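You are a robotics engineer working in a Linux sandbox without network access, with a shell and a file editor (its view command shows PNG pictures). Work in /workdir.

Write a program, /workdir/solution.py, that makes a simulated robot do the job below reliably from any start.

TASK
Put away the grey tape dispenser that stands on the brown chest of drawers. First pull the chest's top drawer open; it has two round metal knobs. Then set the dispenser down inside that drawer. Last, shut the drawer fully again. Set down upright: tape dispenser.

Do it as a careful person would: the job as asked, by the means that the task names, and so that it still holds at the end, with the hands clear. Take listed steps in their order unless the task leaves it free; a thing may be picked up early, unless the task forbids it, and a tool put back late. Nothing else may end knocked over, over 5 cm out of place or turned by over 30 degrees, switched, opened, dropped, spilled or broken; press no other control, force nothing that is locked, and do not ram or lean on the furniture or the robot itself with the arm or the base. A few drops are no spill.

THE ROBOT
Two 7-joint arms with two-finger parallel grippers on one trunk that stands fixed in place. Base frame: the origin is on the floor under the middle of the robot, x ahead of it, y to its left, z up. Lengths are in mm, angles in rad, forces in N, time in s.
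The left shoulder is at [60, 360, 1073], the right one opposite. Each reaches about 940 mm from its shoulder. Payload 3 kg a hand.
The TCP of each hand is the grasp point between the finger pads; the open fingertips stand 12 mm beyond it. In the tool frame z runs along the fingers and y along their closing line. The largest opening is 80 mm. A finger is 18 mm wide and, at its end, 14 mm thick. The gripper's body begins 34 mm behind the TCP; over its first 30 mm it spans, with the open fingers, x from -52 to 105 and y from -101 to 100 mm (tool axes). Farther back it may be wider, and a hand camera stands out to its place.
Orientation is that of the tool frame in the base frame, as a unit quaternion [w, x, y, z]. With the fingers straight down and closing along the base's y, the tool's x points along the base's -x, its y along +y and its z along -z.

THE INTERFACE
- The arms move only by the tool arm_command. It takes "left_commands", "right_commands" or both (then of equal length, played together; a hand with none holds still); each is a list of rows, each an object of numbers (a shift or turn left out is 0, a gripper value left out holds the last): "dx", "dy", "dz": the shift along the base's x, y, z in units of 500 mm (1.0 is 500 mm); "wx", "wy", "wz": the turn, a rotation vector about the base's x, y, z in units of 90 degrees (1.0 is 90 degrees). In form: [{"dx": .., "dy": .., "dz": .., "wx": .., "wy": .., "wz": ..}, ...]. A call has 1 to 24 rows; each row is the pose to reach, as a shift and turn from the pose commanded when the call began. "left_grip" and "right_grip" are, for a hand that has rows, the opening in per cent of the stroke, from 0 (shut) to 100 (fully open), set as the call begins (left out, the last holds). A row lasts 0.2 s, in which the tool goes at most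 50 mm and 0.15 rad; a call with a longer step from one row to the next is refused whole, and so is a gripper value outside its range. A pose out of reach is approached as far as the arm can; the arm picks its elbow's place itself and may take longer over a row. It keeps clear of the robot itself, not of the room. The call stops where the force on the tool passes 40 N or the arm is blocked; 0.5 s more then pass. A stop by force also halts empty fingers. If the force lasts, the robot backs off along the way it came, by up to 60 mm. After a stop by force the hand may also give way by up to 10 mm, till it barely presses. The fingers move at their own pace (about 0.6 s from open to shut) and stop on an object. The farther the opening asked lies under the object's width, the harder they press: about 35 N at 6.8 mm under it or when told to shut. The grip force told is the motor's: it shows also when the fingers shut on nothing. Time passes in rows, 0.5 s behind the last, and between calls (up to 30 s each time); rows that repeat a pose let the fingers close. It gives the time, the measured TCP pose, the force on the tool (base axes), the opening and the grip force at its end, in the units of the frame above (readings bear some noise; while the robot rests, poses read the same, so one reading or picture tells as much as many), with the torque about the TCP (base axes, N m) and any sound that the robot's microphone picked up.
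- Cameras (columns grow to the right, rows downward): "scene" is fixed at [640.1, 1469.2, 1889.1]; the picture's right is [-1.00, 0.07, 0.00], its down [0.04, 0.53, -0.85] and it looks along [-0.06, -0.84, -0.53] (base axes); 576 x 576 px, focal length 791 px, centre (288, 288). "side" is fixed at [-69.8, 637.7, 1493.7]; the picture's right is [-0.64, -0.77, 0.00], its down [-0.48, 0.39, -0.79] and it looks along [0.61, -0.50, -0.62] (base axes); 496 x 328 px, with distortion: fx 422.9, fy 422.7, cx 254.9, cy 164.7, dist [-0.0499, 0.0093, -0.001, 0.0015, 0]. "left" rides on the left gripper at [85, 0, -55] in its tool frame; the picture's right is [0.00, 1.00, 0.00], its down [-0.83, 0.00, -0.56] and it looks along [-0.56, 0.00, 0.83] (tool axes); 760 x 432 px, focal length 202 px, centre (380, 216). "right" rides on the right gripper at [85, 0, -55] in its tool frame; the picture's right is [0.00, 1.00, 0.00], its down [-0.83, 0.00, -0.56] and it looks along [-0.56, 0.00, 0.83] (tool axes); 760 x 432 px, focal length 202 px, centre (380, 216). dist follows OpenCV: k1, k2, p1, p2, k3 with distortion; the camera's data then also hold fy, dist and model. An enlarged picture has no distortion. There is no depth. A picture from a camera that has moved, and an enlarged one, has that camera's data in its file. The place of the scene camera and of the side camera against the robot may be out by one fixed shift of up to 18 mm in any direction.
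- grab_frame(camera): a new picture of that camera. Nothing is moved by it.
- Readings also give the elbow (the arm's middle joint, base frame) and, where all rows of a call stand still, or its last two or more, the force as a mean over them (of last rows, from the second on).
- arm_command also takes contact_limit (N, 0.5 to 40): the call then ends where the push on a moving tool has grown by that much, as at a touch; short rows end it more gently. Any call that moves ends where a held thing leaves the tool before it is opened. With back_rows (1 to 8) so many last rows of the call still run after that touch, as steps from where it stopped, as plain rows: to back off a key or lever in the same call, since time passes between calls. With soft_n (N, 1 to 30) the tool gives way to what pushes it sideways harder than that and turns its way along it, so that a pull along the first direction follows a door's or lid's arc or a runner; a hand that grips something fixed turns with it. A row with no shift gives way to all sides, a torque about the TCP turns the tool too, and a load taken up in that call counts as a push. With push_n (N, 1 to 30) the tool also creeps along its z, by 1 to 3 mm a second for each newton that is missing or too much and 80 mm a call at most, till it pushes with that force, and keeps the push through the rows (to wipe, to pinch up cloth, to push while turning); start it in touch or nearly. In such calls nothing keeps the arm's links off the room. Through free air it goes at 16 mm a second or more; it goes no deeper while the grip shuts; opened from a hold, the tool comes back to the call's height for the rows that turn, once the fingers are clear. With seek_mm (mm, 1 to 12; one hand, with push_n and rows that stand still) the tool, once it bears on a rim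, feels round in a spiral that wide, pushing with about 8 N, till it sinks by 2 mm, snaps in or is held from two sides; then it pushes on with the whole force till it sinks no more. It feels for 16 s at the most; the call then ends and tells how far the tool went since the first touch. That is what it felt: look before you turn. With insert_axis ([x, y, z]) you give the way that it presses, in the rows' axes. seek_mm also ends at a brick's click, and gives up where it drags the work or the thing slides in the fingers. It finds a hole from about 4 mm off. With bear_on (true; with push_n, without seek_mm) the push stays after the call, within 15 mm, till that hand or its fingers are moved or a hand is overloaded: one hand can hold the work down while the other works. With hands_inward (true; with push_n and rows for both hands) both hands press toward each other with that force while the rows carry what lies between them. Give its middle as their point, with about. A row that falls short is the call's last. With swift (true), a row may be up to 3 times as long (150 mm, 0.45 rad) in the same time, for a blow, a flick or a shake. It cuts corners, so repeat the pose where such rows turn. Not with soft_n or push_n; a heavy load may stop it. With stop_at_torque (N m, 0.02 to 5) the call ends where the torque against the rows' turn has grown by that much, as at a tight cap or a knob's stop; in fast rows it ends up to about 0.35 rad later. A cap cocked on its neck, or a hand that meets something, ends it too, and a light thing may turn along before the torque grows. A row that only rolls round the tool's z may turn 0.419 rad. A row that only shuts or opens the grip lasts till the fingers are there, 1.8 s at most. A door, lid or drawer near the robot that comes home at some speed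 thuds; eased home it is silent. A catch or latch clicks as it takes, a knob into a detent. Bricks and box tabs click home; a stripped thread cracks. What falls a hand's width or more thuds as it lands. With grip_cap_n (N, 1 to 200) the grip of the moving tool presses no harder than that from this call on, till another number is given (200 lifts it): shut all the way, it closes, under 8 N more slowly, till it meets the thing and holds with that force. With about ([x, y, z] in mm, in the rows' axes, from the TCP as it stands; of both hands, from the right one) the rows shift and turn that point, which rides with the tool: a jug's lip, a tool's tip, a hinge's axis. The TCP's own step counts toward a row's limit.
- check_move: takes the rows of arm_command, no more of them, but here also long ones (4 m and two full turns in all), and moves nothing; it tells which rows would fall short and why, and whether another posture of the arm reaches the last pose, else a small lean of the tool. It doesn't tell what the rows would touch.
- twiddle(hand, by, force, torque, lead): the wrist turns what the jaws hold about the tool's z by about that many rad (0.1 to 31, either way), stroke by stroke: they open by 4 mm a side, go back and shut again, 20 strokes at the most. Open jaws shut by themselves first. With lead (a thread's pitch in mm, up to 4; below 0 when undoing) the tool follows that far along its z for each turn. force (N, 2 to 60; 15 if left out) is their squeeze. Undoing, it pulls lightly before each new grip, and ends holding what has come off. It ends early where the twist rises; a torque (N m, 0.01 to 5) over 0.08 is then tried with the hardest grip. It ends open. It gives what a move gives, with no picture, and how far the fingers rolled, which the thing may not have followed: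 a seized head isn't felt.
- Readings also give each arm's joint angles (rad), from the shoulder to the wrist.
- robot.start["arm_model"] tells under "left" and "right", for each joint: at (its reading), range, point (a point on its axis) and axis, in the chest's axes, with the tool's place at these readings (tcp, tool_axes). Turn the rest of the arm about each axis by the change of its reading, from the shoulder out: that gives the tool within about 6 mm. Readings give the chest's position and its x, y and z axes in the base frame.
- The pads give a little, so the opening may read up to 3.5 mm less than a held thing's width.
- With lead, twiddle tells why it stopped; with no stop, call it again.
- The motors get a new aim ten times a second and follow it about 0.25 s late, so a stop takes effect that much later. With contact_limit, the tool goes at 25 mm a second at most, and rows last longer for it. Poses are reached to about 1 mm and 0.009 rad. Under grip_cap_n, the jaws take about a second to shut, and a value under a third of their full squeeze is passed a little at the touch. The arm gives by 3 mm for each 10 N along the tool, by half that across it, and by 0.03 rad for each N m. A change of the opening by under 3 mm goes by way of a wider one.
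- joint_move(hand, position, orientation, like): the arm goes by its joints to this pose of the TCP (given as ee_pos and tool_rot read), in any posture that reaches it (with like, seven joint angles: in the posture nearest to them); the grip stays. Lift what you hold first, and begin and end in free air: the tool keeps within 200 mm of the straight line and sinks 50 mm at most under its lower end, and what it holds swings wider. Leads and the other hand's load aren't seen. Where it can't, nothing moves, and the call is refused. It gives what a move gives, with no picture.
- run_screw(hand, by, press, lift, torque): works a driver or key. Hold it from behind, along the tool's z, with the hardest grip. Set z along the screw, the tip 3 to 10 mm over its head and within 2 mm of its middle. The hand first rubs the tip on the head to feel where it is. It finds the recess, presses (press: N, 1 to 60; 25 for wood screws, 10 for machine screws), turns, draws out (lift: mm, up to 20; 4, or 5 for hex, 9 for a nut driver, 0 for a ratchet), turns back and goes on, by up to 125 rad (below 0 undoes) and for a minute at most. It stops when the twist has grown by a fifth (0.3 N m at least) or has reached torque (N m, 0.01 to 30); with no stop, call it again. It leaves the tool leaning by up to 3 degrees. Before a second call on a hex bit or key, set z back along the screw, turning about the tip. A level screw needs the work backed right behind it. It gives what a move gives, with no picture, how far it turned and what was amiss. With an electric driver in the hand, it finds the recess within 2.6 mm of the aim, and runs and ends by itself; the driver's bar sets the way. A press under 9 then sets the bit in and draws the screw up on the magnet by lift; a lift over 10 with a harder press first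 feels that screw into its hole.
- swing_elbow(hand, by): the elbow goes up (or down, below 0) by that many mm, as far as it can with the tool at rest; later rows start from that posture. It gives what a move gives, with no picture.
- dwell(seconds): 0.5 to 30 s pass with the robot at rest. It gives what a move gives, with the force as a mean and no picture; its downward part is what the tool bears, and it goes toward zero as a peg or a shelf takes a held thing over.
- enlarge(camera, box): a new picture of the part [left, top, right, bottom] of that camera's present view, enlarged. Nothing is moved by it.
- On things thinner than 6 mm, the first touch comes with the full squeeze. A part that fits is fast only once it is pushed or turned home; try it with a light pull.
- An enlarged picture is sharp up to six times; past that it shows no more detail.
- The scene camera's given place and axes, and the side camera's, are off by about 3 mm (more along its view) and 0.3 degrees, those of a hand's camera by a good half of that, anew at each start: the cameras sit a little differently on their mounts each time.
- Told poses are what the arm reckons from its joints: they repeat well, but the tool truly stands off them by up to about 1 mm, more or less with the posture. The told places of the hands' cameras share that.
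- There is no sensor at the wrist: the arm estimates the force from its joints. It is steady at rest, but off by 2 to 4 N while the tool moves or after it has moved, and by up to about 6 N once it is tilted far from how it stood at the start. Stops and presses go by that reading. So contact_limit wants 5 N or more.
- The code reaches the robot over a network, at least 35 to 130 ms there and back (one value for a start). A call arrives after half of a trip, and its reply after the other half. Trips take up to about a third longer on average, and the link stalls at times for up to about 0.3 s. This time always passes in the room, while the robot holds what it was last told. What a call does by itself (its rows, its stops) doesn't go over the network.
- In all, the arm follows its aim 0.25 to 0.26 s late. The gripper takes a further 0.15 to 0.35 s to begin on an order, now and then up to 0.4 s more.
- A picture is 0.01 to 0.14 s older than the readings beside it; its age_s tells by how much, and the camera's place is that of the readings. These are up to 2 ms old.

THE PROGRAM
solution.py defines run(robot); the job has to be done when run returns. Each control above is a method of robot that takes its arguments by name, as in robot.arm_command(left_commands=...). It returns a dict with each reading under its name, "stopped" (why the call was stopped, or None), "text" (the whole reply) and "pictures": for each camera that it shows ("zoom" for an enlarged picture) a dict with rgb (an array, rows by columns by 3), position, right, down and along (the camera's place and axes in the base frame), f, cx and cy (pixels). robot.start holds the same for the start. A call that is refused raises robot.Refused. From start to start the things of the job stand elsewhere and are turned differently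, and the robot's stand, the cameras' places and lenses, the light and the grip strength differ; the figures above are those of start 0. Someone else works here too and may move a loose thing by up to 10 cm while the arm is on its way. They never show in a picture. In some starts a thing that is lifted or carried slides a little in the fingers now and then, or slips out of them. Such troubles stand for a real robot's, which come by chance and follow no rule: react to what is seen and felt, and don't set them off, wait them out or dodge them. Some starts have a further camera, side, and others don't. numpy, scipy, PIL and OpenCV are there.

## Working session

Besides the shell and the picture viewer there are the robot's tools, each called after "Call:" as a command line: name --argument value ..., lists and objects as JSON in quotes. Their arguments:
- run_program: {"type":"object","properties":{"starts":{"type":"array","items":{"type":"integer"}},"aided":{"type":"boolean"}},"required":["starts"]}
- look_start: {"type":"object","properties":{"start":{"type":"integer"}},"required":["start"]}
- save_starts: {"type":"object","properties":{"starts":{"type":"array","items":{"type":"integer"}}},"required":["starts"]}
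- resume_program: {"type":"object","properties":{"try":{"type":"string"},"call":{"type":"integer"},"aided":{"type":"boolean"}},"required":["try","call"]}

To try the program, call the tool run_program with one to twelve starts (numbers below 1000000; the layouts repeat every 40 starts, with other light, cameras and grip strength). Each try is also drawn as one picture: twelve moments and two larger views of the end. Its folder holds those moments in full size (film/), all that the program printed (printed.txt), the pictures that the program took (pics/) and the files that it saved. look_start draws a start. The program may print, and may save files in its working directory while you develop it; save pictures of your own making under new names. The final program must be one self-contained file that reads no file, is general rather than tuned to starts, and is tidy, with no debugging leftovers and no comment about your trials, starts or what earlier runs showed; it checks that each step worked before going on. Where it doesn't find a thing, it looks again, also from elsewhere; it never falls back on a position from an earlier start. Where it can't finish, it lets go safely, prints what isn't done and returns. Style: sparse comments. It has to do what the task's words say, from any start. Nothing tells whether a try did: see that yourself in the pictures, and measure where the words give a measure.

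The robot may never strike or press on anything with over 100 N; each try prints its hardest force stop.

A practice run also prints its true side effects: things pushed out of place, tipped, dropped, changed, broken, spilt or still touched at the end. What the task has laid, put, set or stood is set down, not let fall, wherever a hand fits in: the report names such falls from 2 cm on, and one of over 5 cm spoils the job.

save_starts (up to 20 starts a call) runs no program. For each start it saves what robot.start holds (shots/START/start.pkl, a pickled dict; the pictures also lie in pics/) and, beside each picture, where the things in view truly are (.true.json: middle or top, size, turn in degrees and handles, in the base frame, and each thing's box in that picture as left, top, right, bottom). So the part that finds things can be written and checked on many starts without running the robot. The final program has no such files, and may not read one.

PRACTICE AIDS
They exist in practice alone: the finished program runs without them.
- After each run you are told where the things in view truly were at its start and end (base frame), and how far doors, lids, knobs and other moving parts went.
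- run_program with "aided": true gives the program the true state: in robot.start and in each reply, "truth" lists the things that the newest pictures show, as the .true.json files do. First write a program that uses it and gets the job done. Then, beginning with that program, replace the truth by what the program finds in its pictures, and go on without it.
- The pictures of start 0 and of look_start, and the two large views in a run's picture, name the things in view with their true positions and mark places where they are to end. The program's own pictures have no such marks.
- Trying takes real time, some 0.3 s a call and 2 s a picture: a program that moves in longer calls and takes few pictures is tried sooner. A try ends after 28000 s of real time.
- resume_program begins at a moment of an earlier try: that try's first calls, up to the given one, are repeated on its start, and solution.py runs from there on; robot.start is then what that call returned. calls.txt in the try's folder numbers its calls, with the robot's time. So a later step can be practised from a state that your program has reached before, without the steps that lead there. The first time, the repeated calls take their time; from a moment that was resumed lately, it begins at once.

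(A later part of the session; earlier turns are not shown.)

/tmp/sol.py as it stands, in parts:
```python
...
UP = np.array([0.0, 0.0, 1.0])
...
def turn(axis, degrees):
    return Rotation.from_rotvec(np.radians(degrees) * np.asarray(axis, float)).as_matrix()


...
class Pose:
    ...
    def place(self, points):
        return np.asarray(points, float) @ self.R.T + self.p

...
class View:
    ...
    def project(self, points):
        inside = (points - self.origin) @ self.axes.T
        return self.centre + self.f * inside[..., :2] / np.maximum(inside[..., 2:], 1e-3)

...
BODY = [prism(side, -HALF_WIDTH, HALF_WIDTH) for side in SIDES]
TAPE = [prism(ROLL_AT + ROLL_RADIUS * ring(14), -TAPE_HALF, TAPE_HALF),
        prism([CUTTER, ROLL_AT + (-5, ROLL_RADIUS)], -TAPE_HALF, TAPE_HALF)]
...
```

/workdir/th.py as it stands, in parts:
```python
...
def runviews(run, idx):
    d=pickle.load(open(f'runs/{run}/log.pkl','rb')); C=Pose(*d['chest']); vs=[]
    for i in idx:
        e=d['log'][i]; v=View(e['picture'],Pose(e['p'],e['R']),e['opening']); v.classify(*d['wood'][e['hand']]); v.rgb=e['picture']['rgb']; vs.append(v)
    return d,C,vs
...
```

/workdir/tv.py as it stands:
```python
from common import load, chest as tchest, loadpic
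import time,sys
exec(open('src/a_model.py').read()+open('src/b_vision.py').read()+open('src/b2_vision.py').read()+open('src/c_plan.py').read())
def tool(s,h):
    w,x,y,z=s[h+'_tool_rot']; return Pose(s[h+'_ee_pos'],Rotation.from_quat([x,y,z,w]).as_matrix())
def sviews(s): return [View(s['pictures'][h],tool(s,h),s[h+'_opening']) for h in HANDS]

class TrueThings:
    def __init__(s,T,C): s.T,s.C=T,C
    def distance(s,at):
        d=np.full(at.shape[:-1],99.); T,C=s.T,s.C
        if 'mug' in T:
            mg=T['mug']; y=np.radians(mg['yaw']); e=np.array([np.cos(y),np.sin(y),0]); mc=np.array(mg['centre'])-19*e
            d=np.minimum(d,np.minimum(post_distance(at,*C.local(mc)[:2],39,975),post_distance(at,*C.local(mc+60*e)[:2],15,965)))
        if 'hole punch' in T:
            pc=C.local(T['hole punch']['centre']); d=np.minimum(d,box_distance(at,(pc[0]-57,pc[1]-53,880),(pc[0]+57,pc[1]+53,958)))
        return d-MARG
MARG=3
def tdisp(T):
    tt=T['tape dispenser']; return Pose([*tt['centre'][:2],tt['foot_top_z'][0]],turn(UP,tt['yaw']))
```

```bash
cd /workdir && for k in 32 20; do echo == $k; awk '/carry_options \([1-9]/{f=1} f' runs/012_start$k/printed.txt | grep -v "joint\|spot_knob" | sed 's/ q \[[^]]*\]//' | cut -c1-330 | awk '{print} /not found/{exit}' | head -28; done; grep -h "things" runs/012_start35/printed.txt | cut -c1-120
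```

```text
== 32
* carry_options (4, (6.27, right, [0.45, 0.56, -0.1, 1.43, -0.17, 0.76, -2.63], Grip(lean=25, x=10, z=39, flipped=True, roll=0), <[485.4 -71.2 715. ] -60.1>, 45)) 4.8s
  89.5 view#16 right ([855.0, -81.0, 916.0], -2.0, 0, [880.0, 952.0])
* fit_dispenser (<[855.  -82.2 880. ] -1.6>, 0.87) 0.0s
  92.3 arm_c r [844.9 -81.7 977.3] F [-0.3 -0.6  2.8] op 80.0    
  92.3 view#17 right ([855.0, -81.0, 916.0], -2.0, 0, [880.0, 952.0])
* fit_dispenser (<[855.5 -82.9 880. ] -2.0>, 0.85) 0.1s
  95.7 arm_c r [863.7 -83.8 921.6] F [-0.6 -0.6  0.8] op 80.0  {'contact_limit': 10}  
  97.3 arm_c r [863.6 -83.  921.6] F [-0.4  1.6  1.4] op 57.9  {'right_grip': 0}  
  99.1 arm_c r [864.8 -83.5 965.6] F [ 0.6 -0.3 -3.8] op 57.9    
  99.1 view#18 right ([856.0, -83.0, 960.0], -2.0, 0, [924.0, 996.0])
  102.5 arm_c r [677.3 -81.2 967.5] F [ 0.4  0.7 -5.4] op 57.9    
  105.8 arm_c r [489.2 -78.6 966.3] F [ 1.2  0.  -4.9] op 57.9    
  105.8 view#19 right ([485.0, -71.0, 961.0], -60.0, 1, [924.0, 997.0])
  109.8 arm_c r [490.2 -78.8 801.2] F [-0.2  1.2  1.8] op 0.0   stopped in row 17 (right hand): the held thing left the tool; the commanded pose is now the measured one 
     TEXT ['heard: thud', 'stopped in row 17 (right hand): the held thing left the tool; the commanded pose is now the measured one']
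  111.3 arm_c r [490.2 -78.9 801.6] F [-1.2  1.6  3.6] op 80.0  {'right_grip': 100}  
  112.9 arm_c r [489.8 -79.  846.2] F [ 0.4 -0.2  0.6] op 80.0    
  115.8 arm_c r [ 489.6  -78.9 1060.2] F [-0.5  0.7  0.4] op 80.0    
Trying again: the right hand stayed 9 mm from its goal (stopped in row 17 (right hand): the held thing left the tool; the commanded pose is now the measured one)
  118.4 view#20 right ([487.0, -70.0, 751.0], -60.0, 0, [715.0, 787.0])
  122.8 view#21 right ([487.0, -70.0, 751.0], -60.0, 0, [715.0, 787.0])
* fit_dispenser (<[ 791.  -267.8  880. ] -90.4>, 0.03) 0.2s
  126.8 view#22 right ([487.0, -70.0, 751.0], -60.0, 0, [715.0, 787.0])
* fit_dispenser (<[ 814.4 -253.   880. ] 52.5>, 0.02) 0.3s
Trying again: the dispenser was not found
== 20
* carry_options (8, (6.83, right, [-0.47, 0.63, 0.97, 1.68, -0.87, 0.67, -2.56], Grip(lean=-30, x=22, z=39.5, flipped=False, roll=0), <[472.1 -49.  715. ] 119.9>, 45)) 2.9s
  67.0 view#11 right ([855.0, -85.0, 916.0], -164.0, 0, [880.0, 952.0])
* fit_dispenser (<[854.8 -85.1 880. ] -164.2>, 0.85) 0.0s
  69.9 arm_c r [811.2 -97.9 976.4] F [-3.  -0.5  0.5] op 79.9    
  69.9 view#12 right ([862.0, -20.0, 916.0], -160.0, 0, [880.0, 952.0])
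* fit_dispenser (<[860.5 -18.9 880. ] -160.4>, 0.86) 0.1s
  70.8 arm_c r [811.  -97.8 976.3] F [-2.7 -0.1  0.4] op 79.9  {'right_grip': 100}  
  72.4 arm_c r [ 810.3  -97.6 1021. ] F [-3.4 -0.2  0.6] op 79.9    
  73.8 arm_c r [ 762.9 -114.  1060.7] F [-4.  -1.3 -0.3] op 79.9    
Trying again: the dispenser is no longer where it was
  78.9 view#13 right ([862.0, -20.0, 916.0], -160.0, 0, [880.0, 952.0])
  83.1 view#14 right ([862.0, -20.0, 916.0], -160.0, 0, [880.0, 952.0])
* fit_dispenser (<[861.5 -19.  880. ] -160.6>, 0.68) 0.1s
  86.5 view#15 right ([862.0, -20.0, 916.0], -160.0, 0, [880.0, 952.0])
* fit_dispenser (<[864.3 -18.3 880. ] -160.6>, 0.73) 0.2s
* things | pale err [-4.7 -2. ] -1 fit 0.45 | dark err [4.  1.1] 1 fit 0.60 | green err [-9.4  8.5] 3 fit 0.71
* carry_options (8, (7.04, right, [0.05, 0.54, 0.43, 1.57, -0.43, 0.58, -2.81], Grip(lean=-30, x=22, z=39.5, flipped=False, roll=0), <[472.2  21.  715. ] 119.9>, 45)) 1.7s
  94.6 view#16 right ([862.0, -20.0, 916.0], -160.0, 0, [880.0, 952.0])
* fit_dispenser (<[860.9 -20.3 880. ] -160.3>, 0.86) 0.0s
  97.2 arm_c r [817.9 -35.2 977.2] F [-3.6 -1.2  0.8] op 79.9    
  97.2 view#17 right ([862.0, -20.0, 916.0], -160.0, 0, [880.0, 952.0])
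* fit_dispenser (<[860.8 -20.3 880. ] -160.0>, 0.88) 0.1s
  100.7 arm_c r [838.6 -28.9 922.2] F [-4.1 -1.1  1.7] op 79.9  {'contact_limit': 10}  
  102.4 arm_c r [838.5 -28.5 922.2] F [-6.7 -1.5  2.1] op 58.1  {'right_grip': 0}  
  104.1 arm_c r [839.1 -28.7 966.5] F [-5.6 -1.1 -4.6] op 58.1    
  104.1 view#18 right ([863.0, -21.0, 960.0], -160.0, 0, [924.0, 997.0])
  107.7 arm_c r [649.9   6.6 966.8] F [-1.8 -0.2 -4.8] op 58.1    
  111.1 arm_c r [460.3  41.2 968.1] F [ 1.2 -0.3 -5.6] op 58.1    
* things | pale err [-5.7 -3.8] 1 fit 0.36 | dark at [397.8 203.3] fit 0.41 | green err [-9.   6.6] 4 fit 0.65
* things | pale err [-5.3 -3.9] -145 fit 0.36 | dark err [6.2 3.2] -179 fit 0.41 | green err [-9.6  7.4] 5 fit 0.65
* things | pale err [-4.7 -3.8] -149 fit 0.37 | dark err [5.7 2.8] -179 fit 0.41 | green err [-9.7  7. ] 3 fit 0.65
* things | pale err [-5.5 -3.3] -133 fit 0.35 | dark err [5.8 3.8] -180 fit 0.41 | green err [-9.9  6.1] 4 fit 0.65
* things | pale err [-5.1 -3.3] -139 fit 0.35 | dark err [5.5 2.8] -180 fit 0.41 | green err [-9.2  7.3] 2 fit 0.65
* things | pale err [-5.2 -4.3] -149 fit 0.36 | dark err [5.9 1.9] -180 fit 0.41 | green err [-9.1  6.8] 4 fit 0.65
* things | pale err [-6.3 -3.2] 0 fit 0.37 | dark err [5.2 3.6] -180 fit 0.40 | green err [-9.3  7.4] 4 fit 0.65
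* things | pale err [-6.  -3.4] -122 fit 0.35 | dark err [5.5 3.2] -180 fit 0.41 | green err [-9.3  7.2] 4 fit 0.65
```

```bash
cd /workdir && grep -A12 " 111.1 arm_c" runs/012_start20/printed.txt | sed 's/ q \[[^]]*\]//' | cut -c1-250; grep "view#\(11\|12\) " -A1 runs/012_start35/printed.txt | cut -c1-120; cat > tov2.py <<'EOF'
from th import *
tiles=[]
for run,i in (('012_start35',12),('012_start35',11),('012_start32',19),('012_start20',19)):
    d,C,vs=runviews(run,[i]); v=vs[0]; t=[t for t in d['log'][i]['truth'] if t['name']=='tape dispenser'][0]
    a=v.rgb.copy(); b=(np.dstack([v.seen*.3,v.wood,v.tape])*255).astype('u1')
    D=Pose([*t['centre'][:2],t['foot_top_z'][0]],turn(UP,t['yaw']))
    for parts,c in ((BODY,(255,0,0)),(TAPE,(255,255,255))):
        for p in parts: cv2.polylines(b,[cv2.convexHull(v.project(D.place(p)).astype(np.int32))],True,c,1)
    tiles.append(np.hstack([a[:,130:630],b[:,130:630]]))
cv2.imwrite('pics/ov.png',cv2.resize(np.vstack([np.hstack(tiles[:2]),np.hstack(tiles[2:])]),None,fx=.75,fy=.75,interpolation=cv2.INTER_AREA)[...,::-1])
EOF
python tov2.py
```

```text
  111.1 arm_c r [460.3  41.2 968.1] F [ 1.2 -0.3 -5.6] op 58.1    
  111.1 view#19 right ([472.0, 19.0, 959.0], 120.0, 4, [918.0, 1001.0])
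  114.8 arm_c r [460.9  41.  814.3] F [-1.2 -0.7  0.5] op 0.0   stopped in row 16 (right hand): the held thing left the tool; the commanded pose is now the measured one 
     TEXT ['heard: thud', 'stopped in row 16 (right hand): the held thing left the tool; the commanded pose is now the measured one']
  116.3 arm_c r [461.   40.8 814.7] F [-2.  -1.6  0.4] op 79.9  {'right_grip': 100}  
  117.9 arm_c r [460.5  41.4 860.2] F [-1.  -2.  -0.3] op 79.9    
  120.6 arm_c r [ 460.5   41.  1059.8] F [-0.5 -1.9 -0.1] op 79.9    
Trying again: the right hand stayed 22 mm from its goal (stopped in row 16 (right hand): the held thing left the tool; the commanded pose is now the measured one)
  123.0 joint r [ 483.2  109.  1090.6] F [-0.3 -1.2  2. ] op 79.9 [ 0.7  0.3  0.2  1.6 -0.3  1.4  0.2]   
  125.3 joint r [ 508.   166.8 1131.7] F [ 1.2 -0.2  1.4] op 79.9 [ 0.7  0.5  0.2  1.3 -0.1  1.4  1.3]   
  125.3 view#20 right ([471.0, 24.0, 751.0], 119.0, 0, [715.0, 787.0])
  127.1 joint r [ 542.   -13.6 1145. ] F [-0.6 -0.4  0. ] op 79.9 [ 0.6  0.1  0.   1.7 -0.   1.3  0.7]   
  128.7 joint r [ 510.4 -194.3 1130. ] F [-0.3 -1.8  0.6] op 79.9 [ 0.5 -0.2 -0.1  2.1 -0.   1.3  0.1]   
  68.3 view#11 left ([831.0, -22.0, 916.0], -69.0, 0, [880.0, 952.0])
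* fit_dispenser (<[833.6 -23.3 880. ] -69.0>, 0.70) 0.0s
--
  71.2 view#12 left ([831.0, -22.0, 916.0], -69.0, 0, [880.0, 952.0])
* fit_dispenser (<[848.7 -60.  880. ] 116.2>, 0.66) 0.1s
```

View /workdir/pics/ov.png

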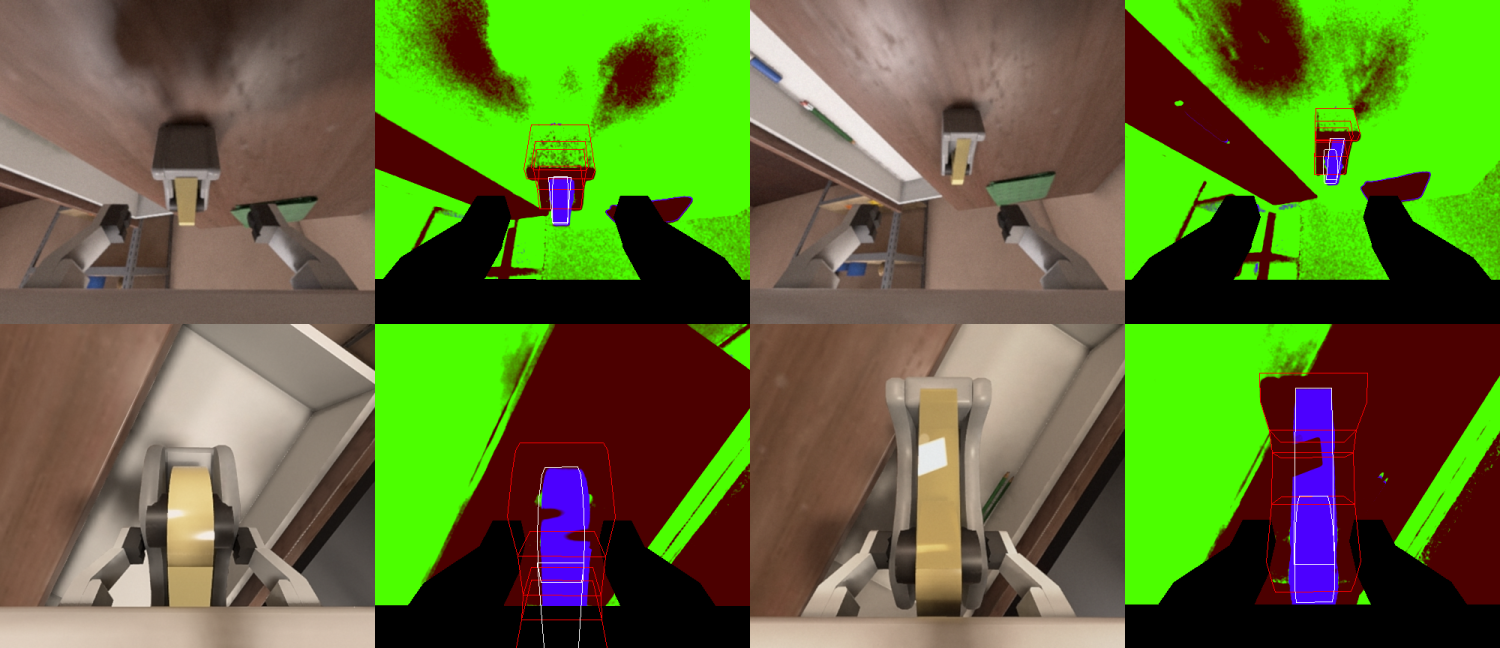

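```bash
cd /workdir && cat build.sh && wc -l src/* && cat src/a_model.py src/b_vision.py
```

```text
#!/bin/bash
cd /workdir; cat src/a_model.py src/b_vision.py src/b2_vision.py src/c_plan.py src/d_job.py > /tmp/sol.py
[ "$1" = dev ] && cat src/z_dev.py >> /tmp/sol.py
python -c "import ast;ast.parse(open('/tmp/sol.py').read())" && cp /tmp/sol.py solution.py; wc -l solution.py
  183 src/a_model.py
  197 src/b2_vision.py
  131 src/b_vision.py
  241 src/c_plan.py
  283 src/d_job.py
   63 src/z_dev.py
 1098 total
"""Put the tape dispenser away in the chest's top drawer and shut the drawer again."""
import copy
import itertools
from typing import NamedTuple

import cv2
import numpy as np
from scipy import ndimage, optimize
from scipy.spatial.transform import Rotation

UP = np.array([0.0, 0.0, 1.0])
HANDS = ("left", "right")

# The chest, in its own frame: x into it from the knobs' rims, y to the left, z from the floor.
TOP_Z, TOP_FRONT, TOP_BACK, TOP_HALF = 880.0, 13.0, 459.0, 398.0
KNOB_Y, KNOB_Z, KNOB_RADIUS, KNOB_DEPTH = 201.0, 769.0, 17.3, 6.5
FACE_X, FRONT_TOP, BEVEL = 23.0, 855.0, 4.0
INSIDE_X, INSIDE_BACK, INSIDE_HALF, FLOOR_Z = 58.0, 405.0, 335.0, 715.0
PULLS, TALLEST, HOVER_Z = (300.0, 280.0, 260.0, 240.0), 110.0, 1060.0

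# The dispenser, in its own frame: x from the cutter to the roll, z up from its foot.
HALF_LENGTH, HALF_WIDTH = 75.0, 29.0
WALL = np.array([(-75, 0), (75, 0), (75, 18), (69, 30), (55, 39), (33, 50), (0, 36), (-36, 30),
                 (-50, 36), (-60, 54), (-75, 54)], float)
ROLL_AT, ROLL_RADIUS, TAPE_HALF, CUTTER = np.array([26.5, 39.0]), 32.5, 9.5, np.array([-66.0, 56.0])

# Mug, hole punch and cloth, by the shade they show in, as boxes in their own frames.
THINGS = {"pale": [((-x, -y, 0), (x, y, 95)) for x, y in ((39, 12), (33, 23), (23, 33), (12, 39))]
          + [((x0, -6, z0), (x1, 6, z1)) for x0, x1, z0, z1 in ((39, 68, 73, 82), (67, 77, 45, 76), (56, 68, 33, 45), (39, 56, 22, 33))],
          "dark": [((-57, -52, 0), (57, 52, 18)), ((-52, 15, 18), (52, 48, 44)), ((-52, -15, 48), (52, 15, 63)),
                   ((-52, -42, 64), (52, -15, 78))],
          "green": [((-81, -84, 0), (81, 84, 21))]}

# The walls behind and beside it and the shelf, as boxes in the same frame.
SURROUNDINGS = (((440, -3000, 0), (900, 3000, 3000)), ((-3000, -1500, 0), (900, -1070, 3000)),
                ((-1500, -1500, 0), (-470, -650, 3000)))

PAD, GIVE = 3.0, 0.4
BEAM = ((-220, -510, 680), (156, 510, 740))
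IDLE_HAND = np.array([(0, 0, -60, 125), (0, 0, -190, 70)], float)
CAMERA_AT, CAMERA_ALONG = np.array([85.0, 0.0, -55.0]), np.array([-0.56, 0.0, 0.83])


class Failure(Exception):
    pass


def unit(v):
    return v / np.linalg.norm(v, axis=-1, keepdims=True)


def turn(axis, degrees):
    return Rotation.from_rotvec(np.radians(degrees) * np.asarray(axis, float)).as_matrix()


def rotvec(matrix):
    return Rotation.from_matrix(matrix).as_rotvec()


class Pose:
    def __init__(self, p, R):
        self.p, self.R = np.array(p, float), np.array(R, float)

    def __matmul__(self, other):
        return Pose(self.p + self.R @ other.p, self.R @ other.R)

    def __add__(self, shift):
        return Pose(self.p + shift, self.R)

    def inverse(self):
        return Pose(-self.R.T @ self.p, self.R.T)

    def place(self, points):
        return np.asarray(points, float) @ self.R.T + self.p

    def local(self, points):
        return (np.asarray(points, float) - self.p) @ self.R

    def back(self, mm):
        return self + -mm * self.R[:, 2]

    def toward(self, other, part):
        R = Rotation.from_rotvec(part * rotvec(other.R @ self.R.T)).as_matrix() @ self.R
        return Pose(self.p + part * (other.p - self.p), R)

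    def gap(self, other):
        return np.linalg.norm([other.p - self.p, rotvec(other.R @ self.R.T)], axis=1)

    @property
    def heading(self):
        return np.degrees(np.arctan2(self.R[1, 0], self.R[0, 0]))


def leaning(degrees, camera_ahead=False):
    """Tool axes with the fingers pointing down and so far toward +x, closing along y."""
    return turn([0, 1, 0], 180 - degrees) @ turn(UP, 180 * camera_ahead)


def hand_spheres(opening):
    spheres = [(0, y, z, r) for y in np.linspace(-82, 82, 9) for z, r in ((-54, 21), (-92, 28))]
    spheres += [(-50, y, z, 5) for y in (-14, 14) for z in (-50, -80)]
    spheres += [(94, 0, -67, 20), (60, 0, -85, 12), (0, 60, -130, 34), (0, -60, -130, 34)]
    spheres += [(0, 0, z, 46) for z in (-140, -175, -210, -250)]
    spheres += [(0, s * (opening / 2 + y), z, r) for s in (-1, 1) for y, z, r in ((6, 3, 10), (15, -22, 12))]
    return np.array(spheres, float)


class Arm:
    """Kinematics of one arm, for many postures at once."""

    def __init__(self, start, hand):
        model, origin = start["arm_model"][hand], np.array(start["chest position"])
        self.side = 1 if hand == "left" else -1
        self.at = np.array(model["at"])
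        self.low, self.high = np.array(model["range"]).T
        self.point, self.axis = np.array(model["point"]) + origin, unit(np.array(model["axis"]))
        self.cross = [np.cross(np.eye(3), a) for a in self.axis]
        self.tcp = np.array(model["tcp"]) + origin
        self.tool = Rotation.from_matrix(np.array(model["tool_axes"]).T).as_matrix()
        self.shoulder = self.point[0]

    def forward(self, q):
        R, t, points, axes = np.tile(np.eye(3), (len(q), 1, 1)), np.zeros((len(q), 3)), [], []
        for j, K in enumerate(self.cross):
            points.append(R @ self.point[j] + t)
            axes.append(R @ self.axis[j])
            d = (q[:, j] - self.at[j])[:, None, None]
            R = R @ (np.eye(3) + np.sin(d) * K + (1 - np.cos(d)) * (K @ K))
            t = points[-1] - R @ self.point[j]
        return R @ self.tcp + t, R @ self.tool, np.stack(points, 1), np.stack(axes, 1)

    def solve(self, q, p, R, rounds):
        for left in range(rounds, -1, -1):
            p0, R0, points, axes = self.forward(q)
            error = np.hstack([(p - p0) / 300, rotvec(R @ R0.transpose(0, 2, 1))])
            size = np.linalg.norm(error, axis=1)
            if not left:
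                return q, size
            J = np.concatenate([np.cross(axes, p0[:, None] - points) / 300, axes], 2)
            error *= np.minimum(1, 0.4 / (size + 1e-9))[:, None]
            step = J @ np.linalg.solve(J.transpose(0, 2, 1) @ J + 1e-3 * np.eye(6), error[..., None])
            q = np.clip(q + step[..., 0], self.low, self.high)

    def postures(self, poses, swings=(0.0,)):
        """Postures that reach the poses, and for each the index of its pose."""
        seeds = np.array([(-0.7 * s, 0.4, s, 1.7, roll, 1.0, spin) for s in swings
                          for roll in (-1.6, 0, 1.6) for spin in (-2.4, -0.8, 0.8)])
        index = np.repeat(np.arange(len(poses)), len(seeds))
        p, R = np.array([t.p for t in poses])[index], np.array([t.R for t in poses])[index]
        q, reach = np.tile(seeds, (len(poses), 1)), p - 207 * R[:, :, 2] - self.shoulder
        q[:, 0] -= self.side * np.arctan2(reach[:, 1], reach[:, 0])
        q, error = self.solve(q, p, R, 25)
        good = (error < 3e-3) & (self.slack(q) > 0)
        q, index = q[good], index[good]
        _, first = np.unique(np.column_stack([index, np.round(q / 0.3)]), axis=0, return_index=True)
        return q[first], index[first]

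    def slack(self, q):
        """Room, in rad, to the joints' ends, a stretched elbow and a straight wrist."""
        ends = np.minimum(q - self.low, self.high - q).min(1) - 0.08
        return np.minimum.reduce([ends, (q[:, 3] - 0.72) * 0.7, np.abs(q[:, 5]) - 0.2])

    def spheres(self, q, tool_spheres):
        """Centres and radii of the tool's spheres, then of the wrist's, forearm's and elbow's."""
        p, R, points, axes = self.forward(q)
        wrist, elbow, inward = points[:, 5], points[:, 3], -self.side * axes[:, 5]
        forearm = axes[:, 4] * np.sum(axes[:, 4] * (elbow - wrist), 1, keepdims=True)
        links = [(wrist - 15 * inward, 55), (wrist + 75 * inward, 52), (wrist + 0.3 * forearm + 65 * inward, 45),
                 (wrist + 0.55 * forearm, 62), (wrist + 0.8 * forearm, 62), (elbow + 45 * axes[:, 3], 68),
                 (elbow - 45 * axes[:, 3], 68), (points[:, 2] + 0.35 * (points[:, 1] - points[:, 2]), 68)]
        tool = p[:, None] + tool_spheres[:, :3] @ R.transpose(0, 2, 1)
        centres = np.concatenate([tool, np.stack([c for c, _ in links], 1)], 1)
        return centres, np.append(tool_spheres[:, 3], [r for _, r in links])


def box_distance(points, low, high):
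    d = np.maximum(np.array(low) - points, points - np.array(high))
    return np.linalg.norm(np.maximum(d, 0), axis=-1) + np.minimum(d.max(-1), 0)


def post_distance(points, x, y, radius, top):
    side, over = np.hypot(points[..., 0] - x, points[..., 1] - y) - radius, points[..., 2] - top
    return np.hypot(np.maximum(side, 0), np.maximum(over, 0)) + np.minimum(np.maximum(side, over), 0)


def corners(low, high):
    return np.array(list(itertools.product(*zip(low, high))), float)


def fill(image, pixels, value):
    outline = cv2.convexHull(np.clip(pixels * 16, -1e6, 1e6).astype(np.int32))
    cv2.fillConvexPoly(image, outline, value, shift=4)


def ramp(values, low, high):
    return np.clip((values - low) / (high - low), 0, 1)


def grid(*axes):
    return np.stack(np.meshgrid(*axes, indexing="ij"), -1)


class View:
    """A hand camera's picture, with the hand's own parts marked as unseen."""

    def __init__(self, picture, tool, opening):
        self.origin = np.array(picture["position"], float)
        self.axes = np.array([picture[k] for k in ("right", "down", "along")], float)
        self.f, self.centre = picture["f"], np.array([picture["cx"], picture["cy"]]) - 0.5
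        self.log = np.log(cv2.GaussianBlur(picture["rgb"].astype("f4"), (0, 0), max(0.8, self.f / 500)) + 6)
        self.red = self.log[..., 0] - self.log[..., 1]
        self.yellow = self.log[..., 1] - self.log[..., 2] - 0.6 * self.red
        self.seen = np.ones(self.red.shape, "f4")
        parts = [corners((-35, -105, -75), (19, 105, -34))]
        for side in (-1, 1):
            inner = side * (opening / 2 - 2)
            tip, knuckle, root = (corners((-x, inner + side * y0, z0), (x, inner + side * y1, z1))
                                  for x, y0, y1, z0, z1 in ((11, 0, 18, -8, 14), (12, 0, 18, -8, -6), (13, 7, 33, -35, -24)))
            parts += [tip, np.vstack([knuckle, root])]
        for part in parts:
            fill(self.seen, self.project(tool.place(part)), 0)

    def classify(self, red, yellow):
        """Rates each pixel as wood and as tape, given the colour of the chest's top."""
        self.tape = self.seen * ramp(self.yellow - yellow, 0.10, 0.20) * ramp(self.red - red, -0.32, -0.27)
        self.wood = self.seen * ramp(self.red - red, -0.14, -0.07) * (1 - self.tape)
        self.green = self.seen * ramp(red - self.red, 0.40, 0.52)

    def project(self, points):
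        inside = (points - self.origin) @ self.axes.T
        return self.centre + self.f * inside[..., :2] / np.maximum(inside[..., 2:], 1e-3)

    def sample(self, image, points):
        """The image's values at these points of the room; 0 outside the picture."""
        pixels = np.clip(self.project(points), -9, 9999).astype("f4")
        values = cv2.remap(image, pixels.reshape(-1, pixels.shape[-2], 2), None, cv2.INTER_LINEAR)
        return values.reshape(pixels.shape[:-1] + image.shape[2:])

    def sees(self, points):
        return self.sample(self.seen, points) > 0.99


def contrast(steps):
    square = np.sum(steps ** 2, -1)
    return square / (square + 0.2 ** 2)


def rough_chest(views):
    """The place where a rectangle of the top's size is best outlined, its front toward the robot."""
    cell, centre, span = 6.0, np.array([650.0, 0.0, TOP_Z]), 165
    line = np.arange(-span, span + 1) * cell
    points = centre + grid(line, line, [0])[:, :, 0]
    field = np.zeros(points.shape[:2] + (2,), "f4")
    for view in views:
        flat = cv2.GaussianBlur(view.sample(view.log, points), (0, 0), 1.0)
        dx, dy = np.gradient(3 * flat, axis=(0, 1))
        doubled = np.dstack([np.sum(dx * dx - dy * dy, -1), np.sum(2 * dx * dy, -1)])
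        weight = ndimage.binary_erosion(view.sees(points), iterations=3)
        field += doubled * (weight / (np.sum(dx * dx + dy * dy, -1) + 0.2 ** 2))[..., None]
    deep, wide = round((TOP_BACK - TOP_FRONT) / cell / 2), round(TOP_HALF / cell)
    best = (-np.inf, None)
    for heading in np.arange(-90, 90, 1.5):
        twice = np.radians(2 * heading)
        across = np.float32(field @ [np.cos(twice), np.sin(twice)])
        across = cv2.warpAffine(across, cv2.getRotationMatrix2D((span, span), -heading, 1), across.shape)
        long_sides, ends = cv2.blur(across, (2 * wide, 1)), -cv2.blur(across, (1, 2 * deep))
        score = sum(np.sqrt(np.maximum(np.roll(edge, sign * reach, axis), 0)) for sign in (-1, 1)
                    for edge, reach, axis in ((long_sides, deep, 0), (ends, wide, 1)))
        at = np.unravel_index(score.argmax(), score.shape)
        if score[at] > best[0]:
            R = turn(UP, heading)
            middle = centre + R @ [line[at[0]], line[at[1]], -TOP_Z]
            R = R if middle @ R[:, 0] > 0 else R @ turn(UP, 180)
            best = (score[at], Pose(middle - R[:, 0] * (TOP_FRONT + TOP_BACK) / 2, R))
    return best[1]


def edge_support(views, chest, reach):
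    """For each side of the top, how plainly the pictures show an edge along it."""
    rim = np.array([(TOP_FRONT, -TOP_HALF), (TOP_BACK, -TOP_HALF), (TOP_BACK, TOP_HALF), (TOP_FRONT, TOP_HALF)])
    rim, along = np.column_stack([rim, [TOP_Z] * 4]), np.linspace(0.03, 0.97, 60)[:, None]
    sides = np.roll(rim, -1, 0) - rim
    outward = unit(np.cross(sides, UP)) @ chest.R.T
    points = chest.place(rim[:, None] + along * sides[:, None])
    total, count = np.zeros(4), np.full(4, 20.0)
    for view in views:
        facing = np.sum((view.origin - points[:, 0]) * outward, 1) > 0
        outline = points - (facing * BEVEL)[:, None, None] * UP
        sight = outline - view.origin
        step = unit(np.cross(sight, (sides @ chest.R.T)[:, None])) * (sight @ view.axes[2])[..., None] * reach / view.f
        seen = view.sees(outline + 2 * step) & view.sees(outline - 2 * step)
        total += np.sum(seen * contrast(view.sample(view.log, outline + step) - view.sample(view.log, outline - step)), 1)
        count += seen.sum(1)
    return total / count


def nudged(pose, x):
    return pose @ Pose([x[0], x[1], 0], turn(UP, x[2]))


def climb(score, steps):
    """The offsets, searched for in steps of about this size, at which the score is highest."""
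    simplex = np.vstack([np.zeros(len(steps)), np.eye(len(steps))])
    found = optimize.minimize(lambda x: -score(x * steps), simplex[0], method="Nelder-Mead",
                              options=dict(initial_simplex=simplex, xatol=0.03, fatol=np.inf))
    return found.x * steps


def find_chest(views):
    chest = rough_chest(views)
    for reach in (3, 1.5):
        chest = nudged(chest, climb(lambda x: edge_support(views, nudged(chest, x), reach).sum(),
                                    reach * np.array([1, 1, 0.15])))
    return chest, edge_support(views, chest, 2)
```

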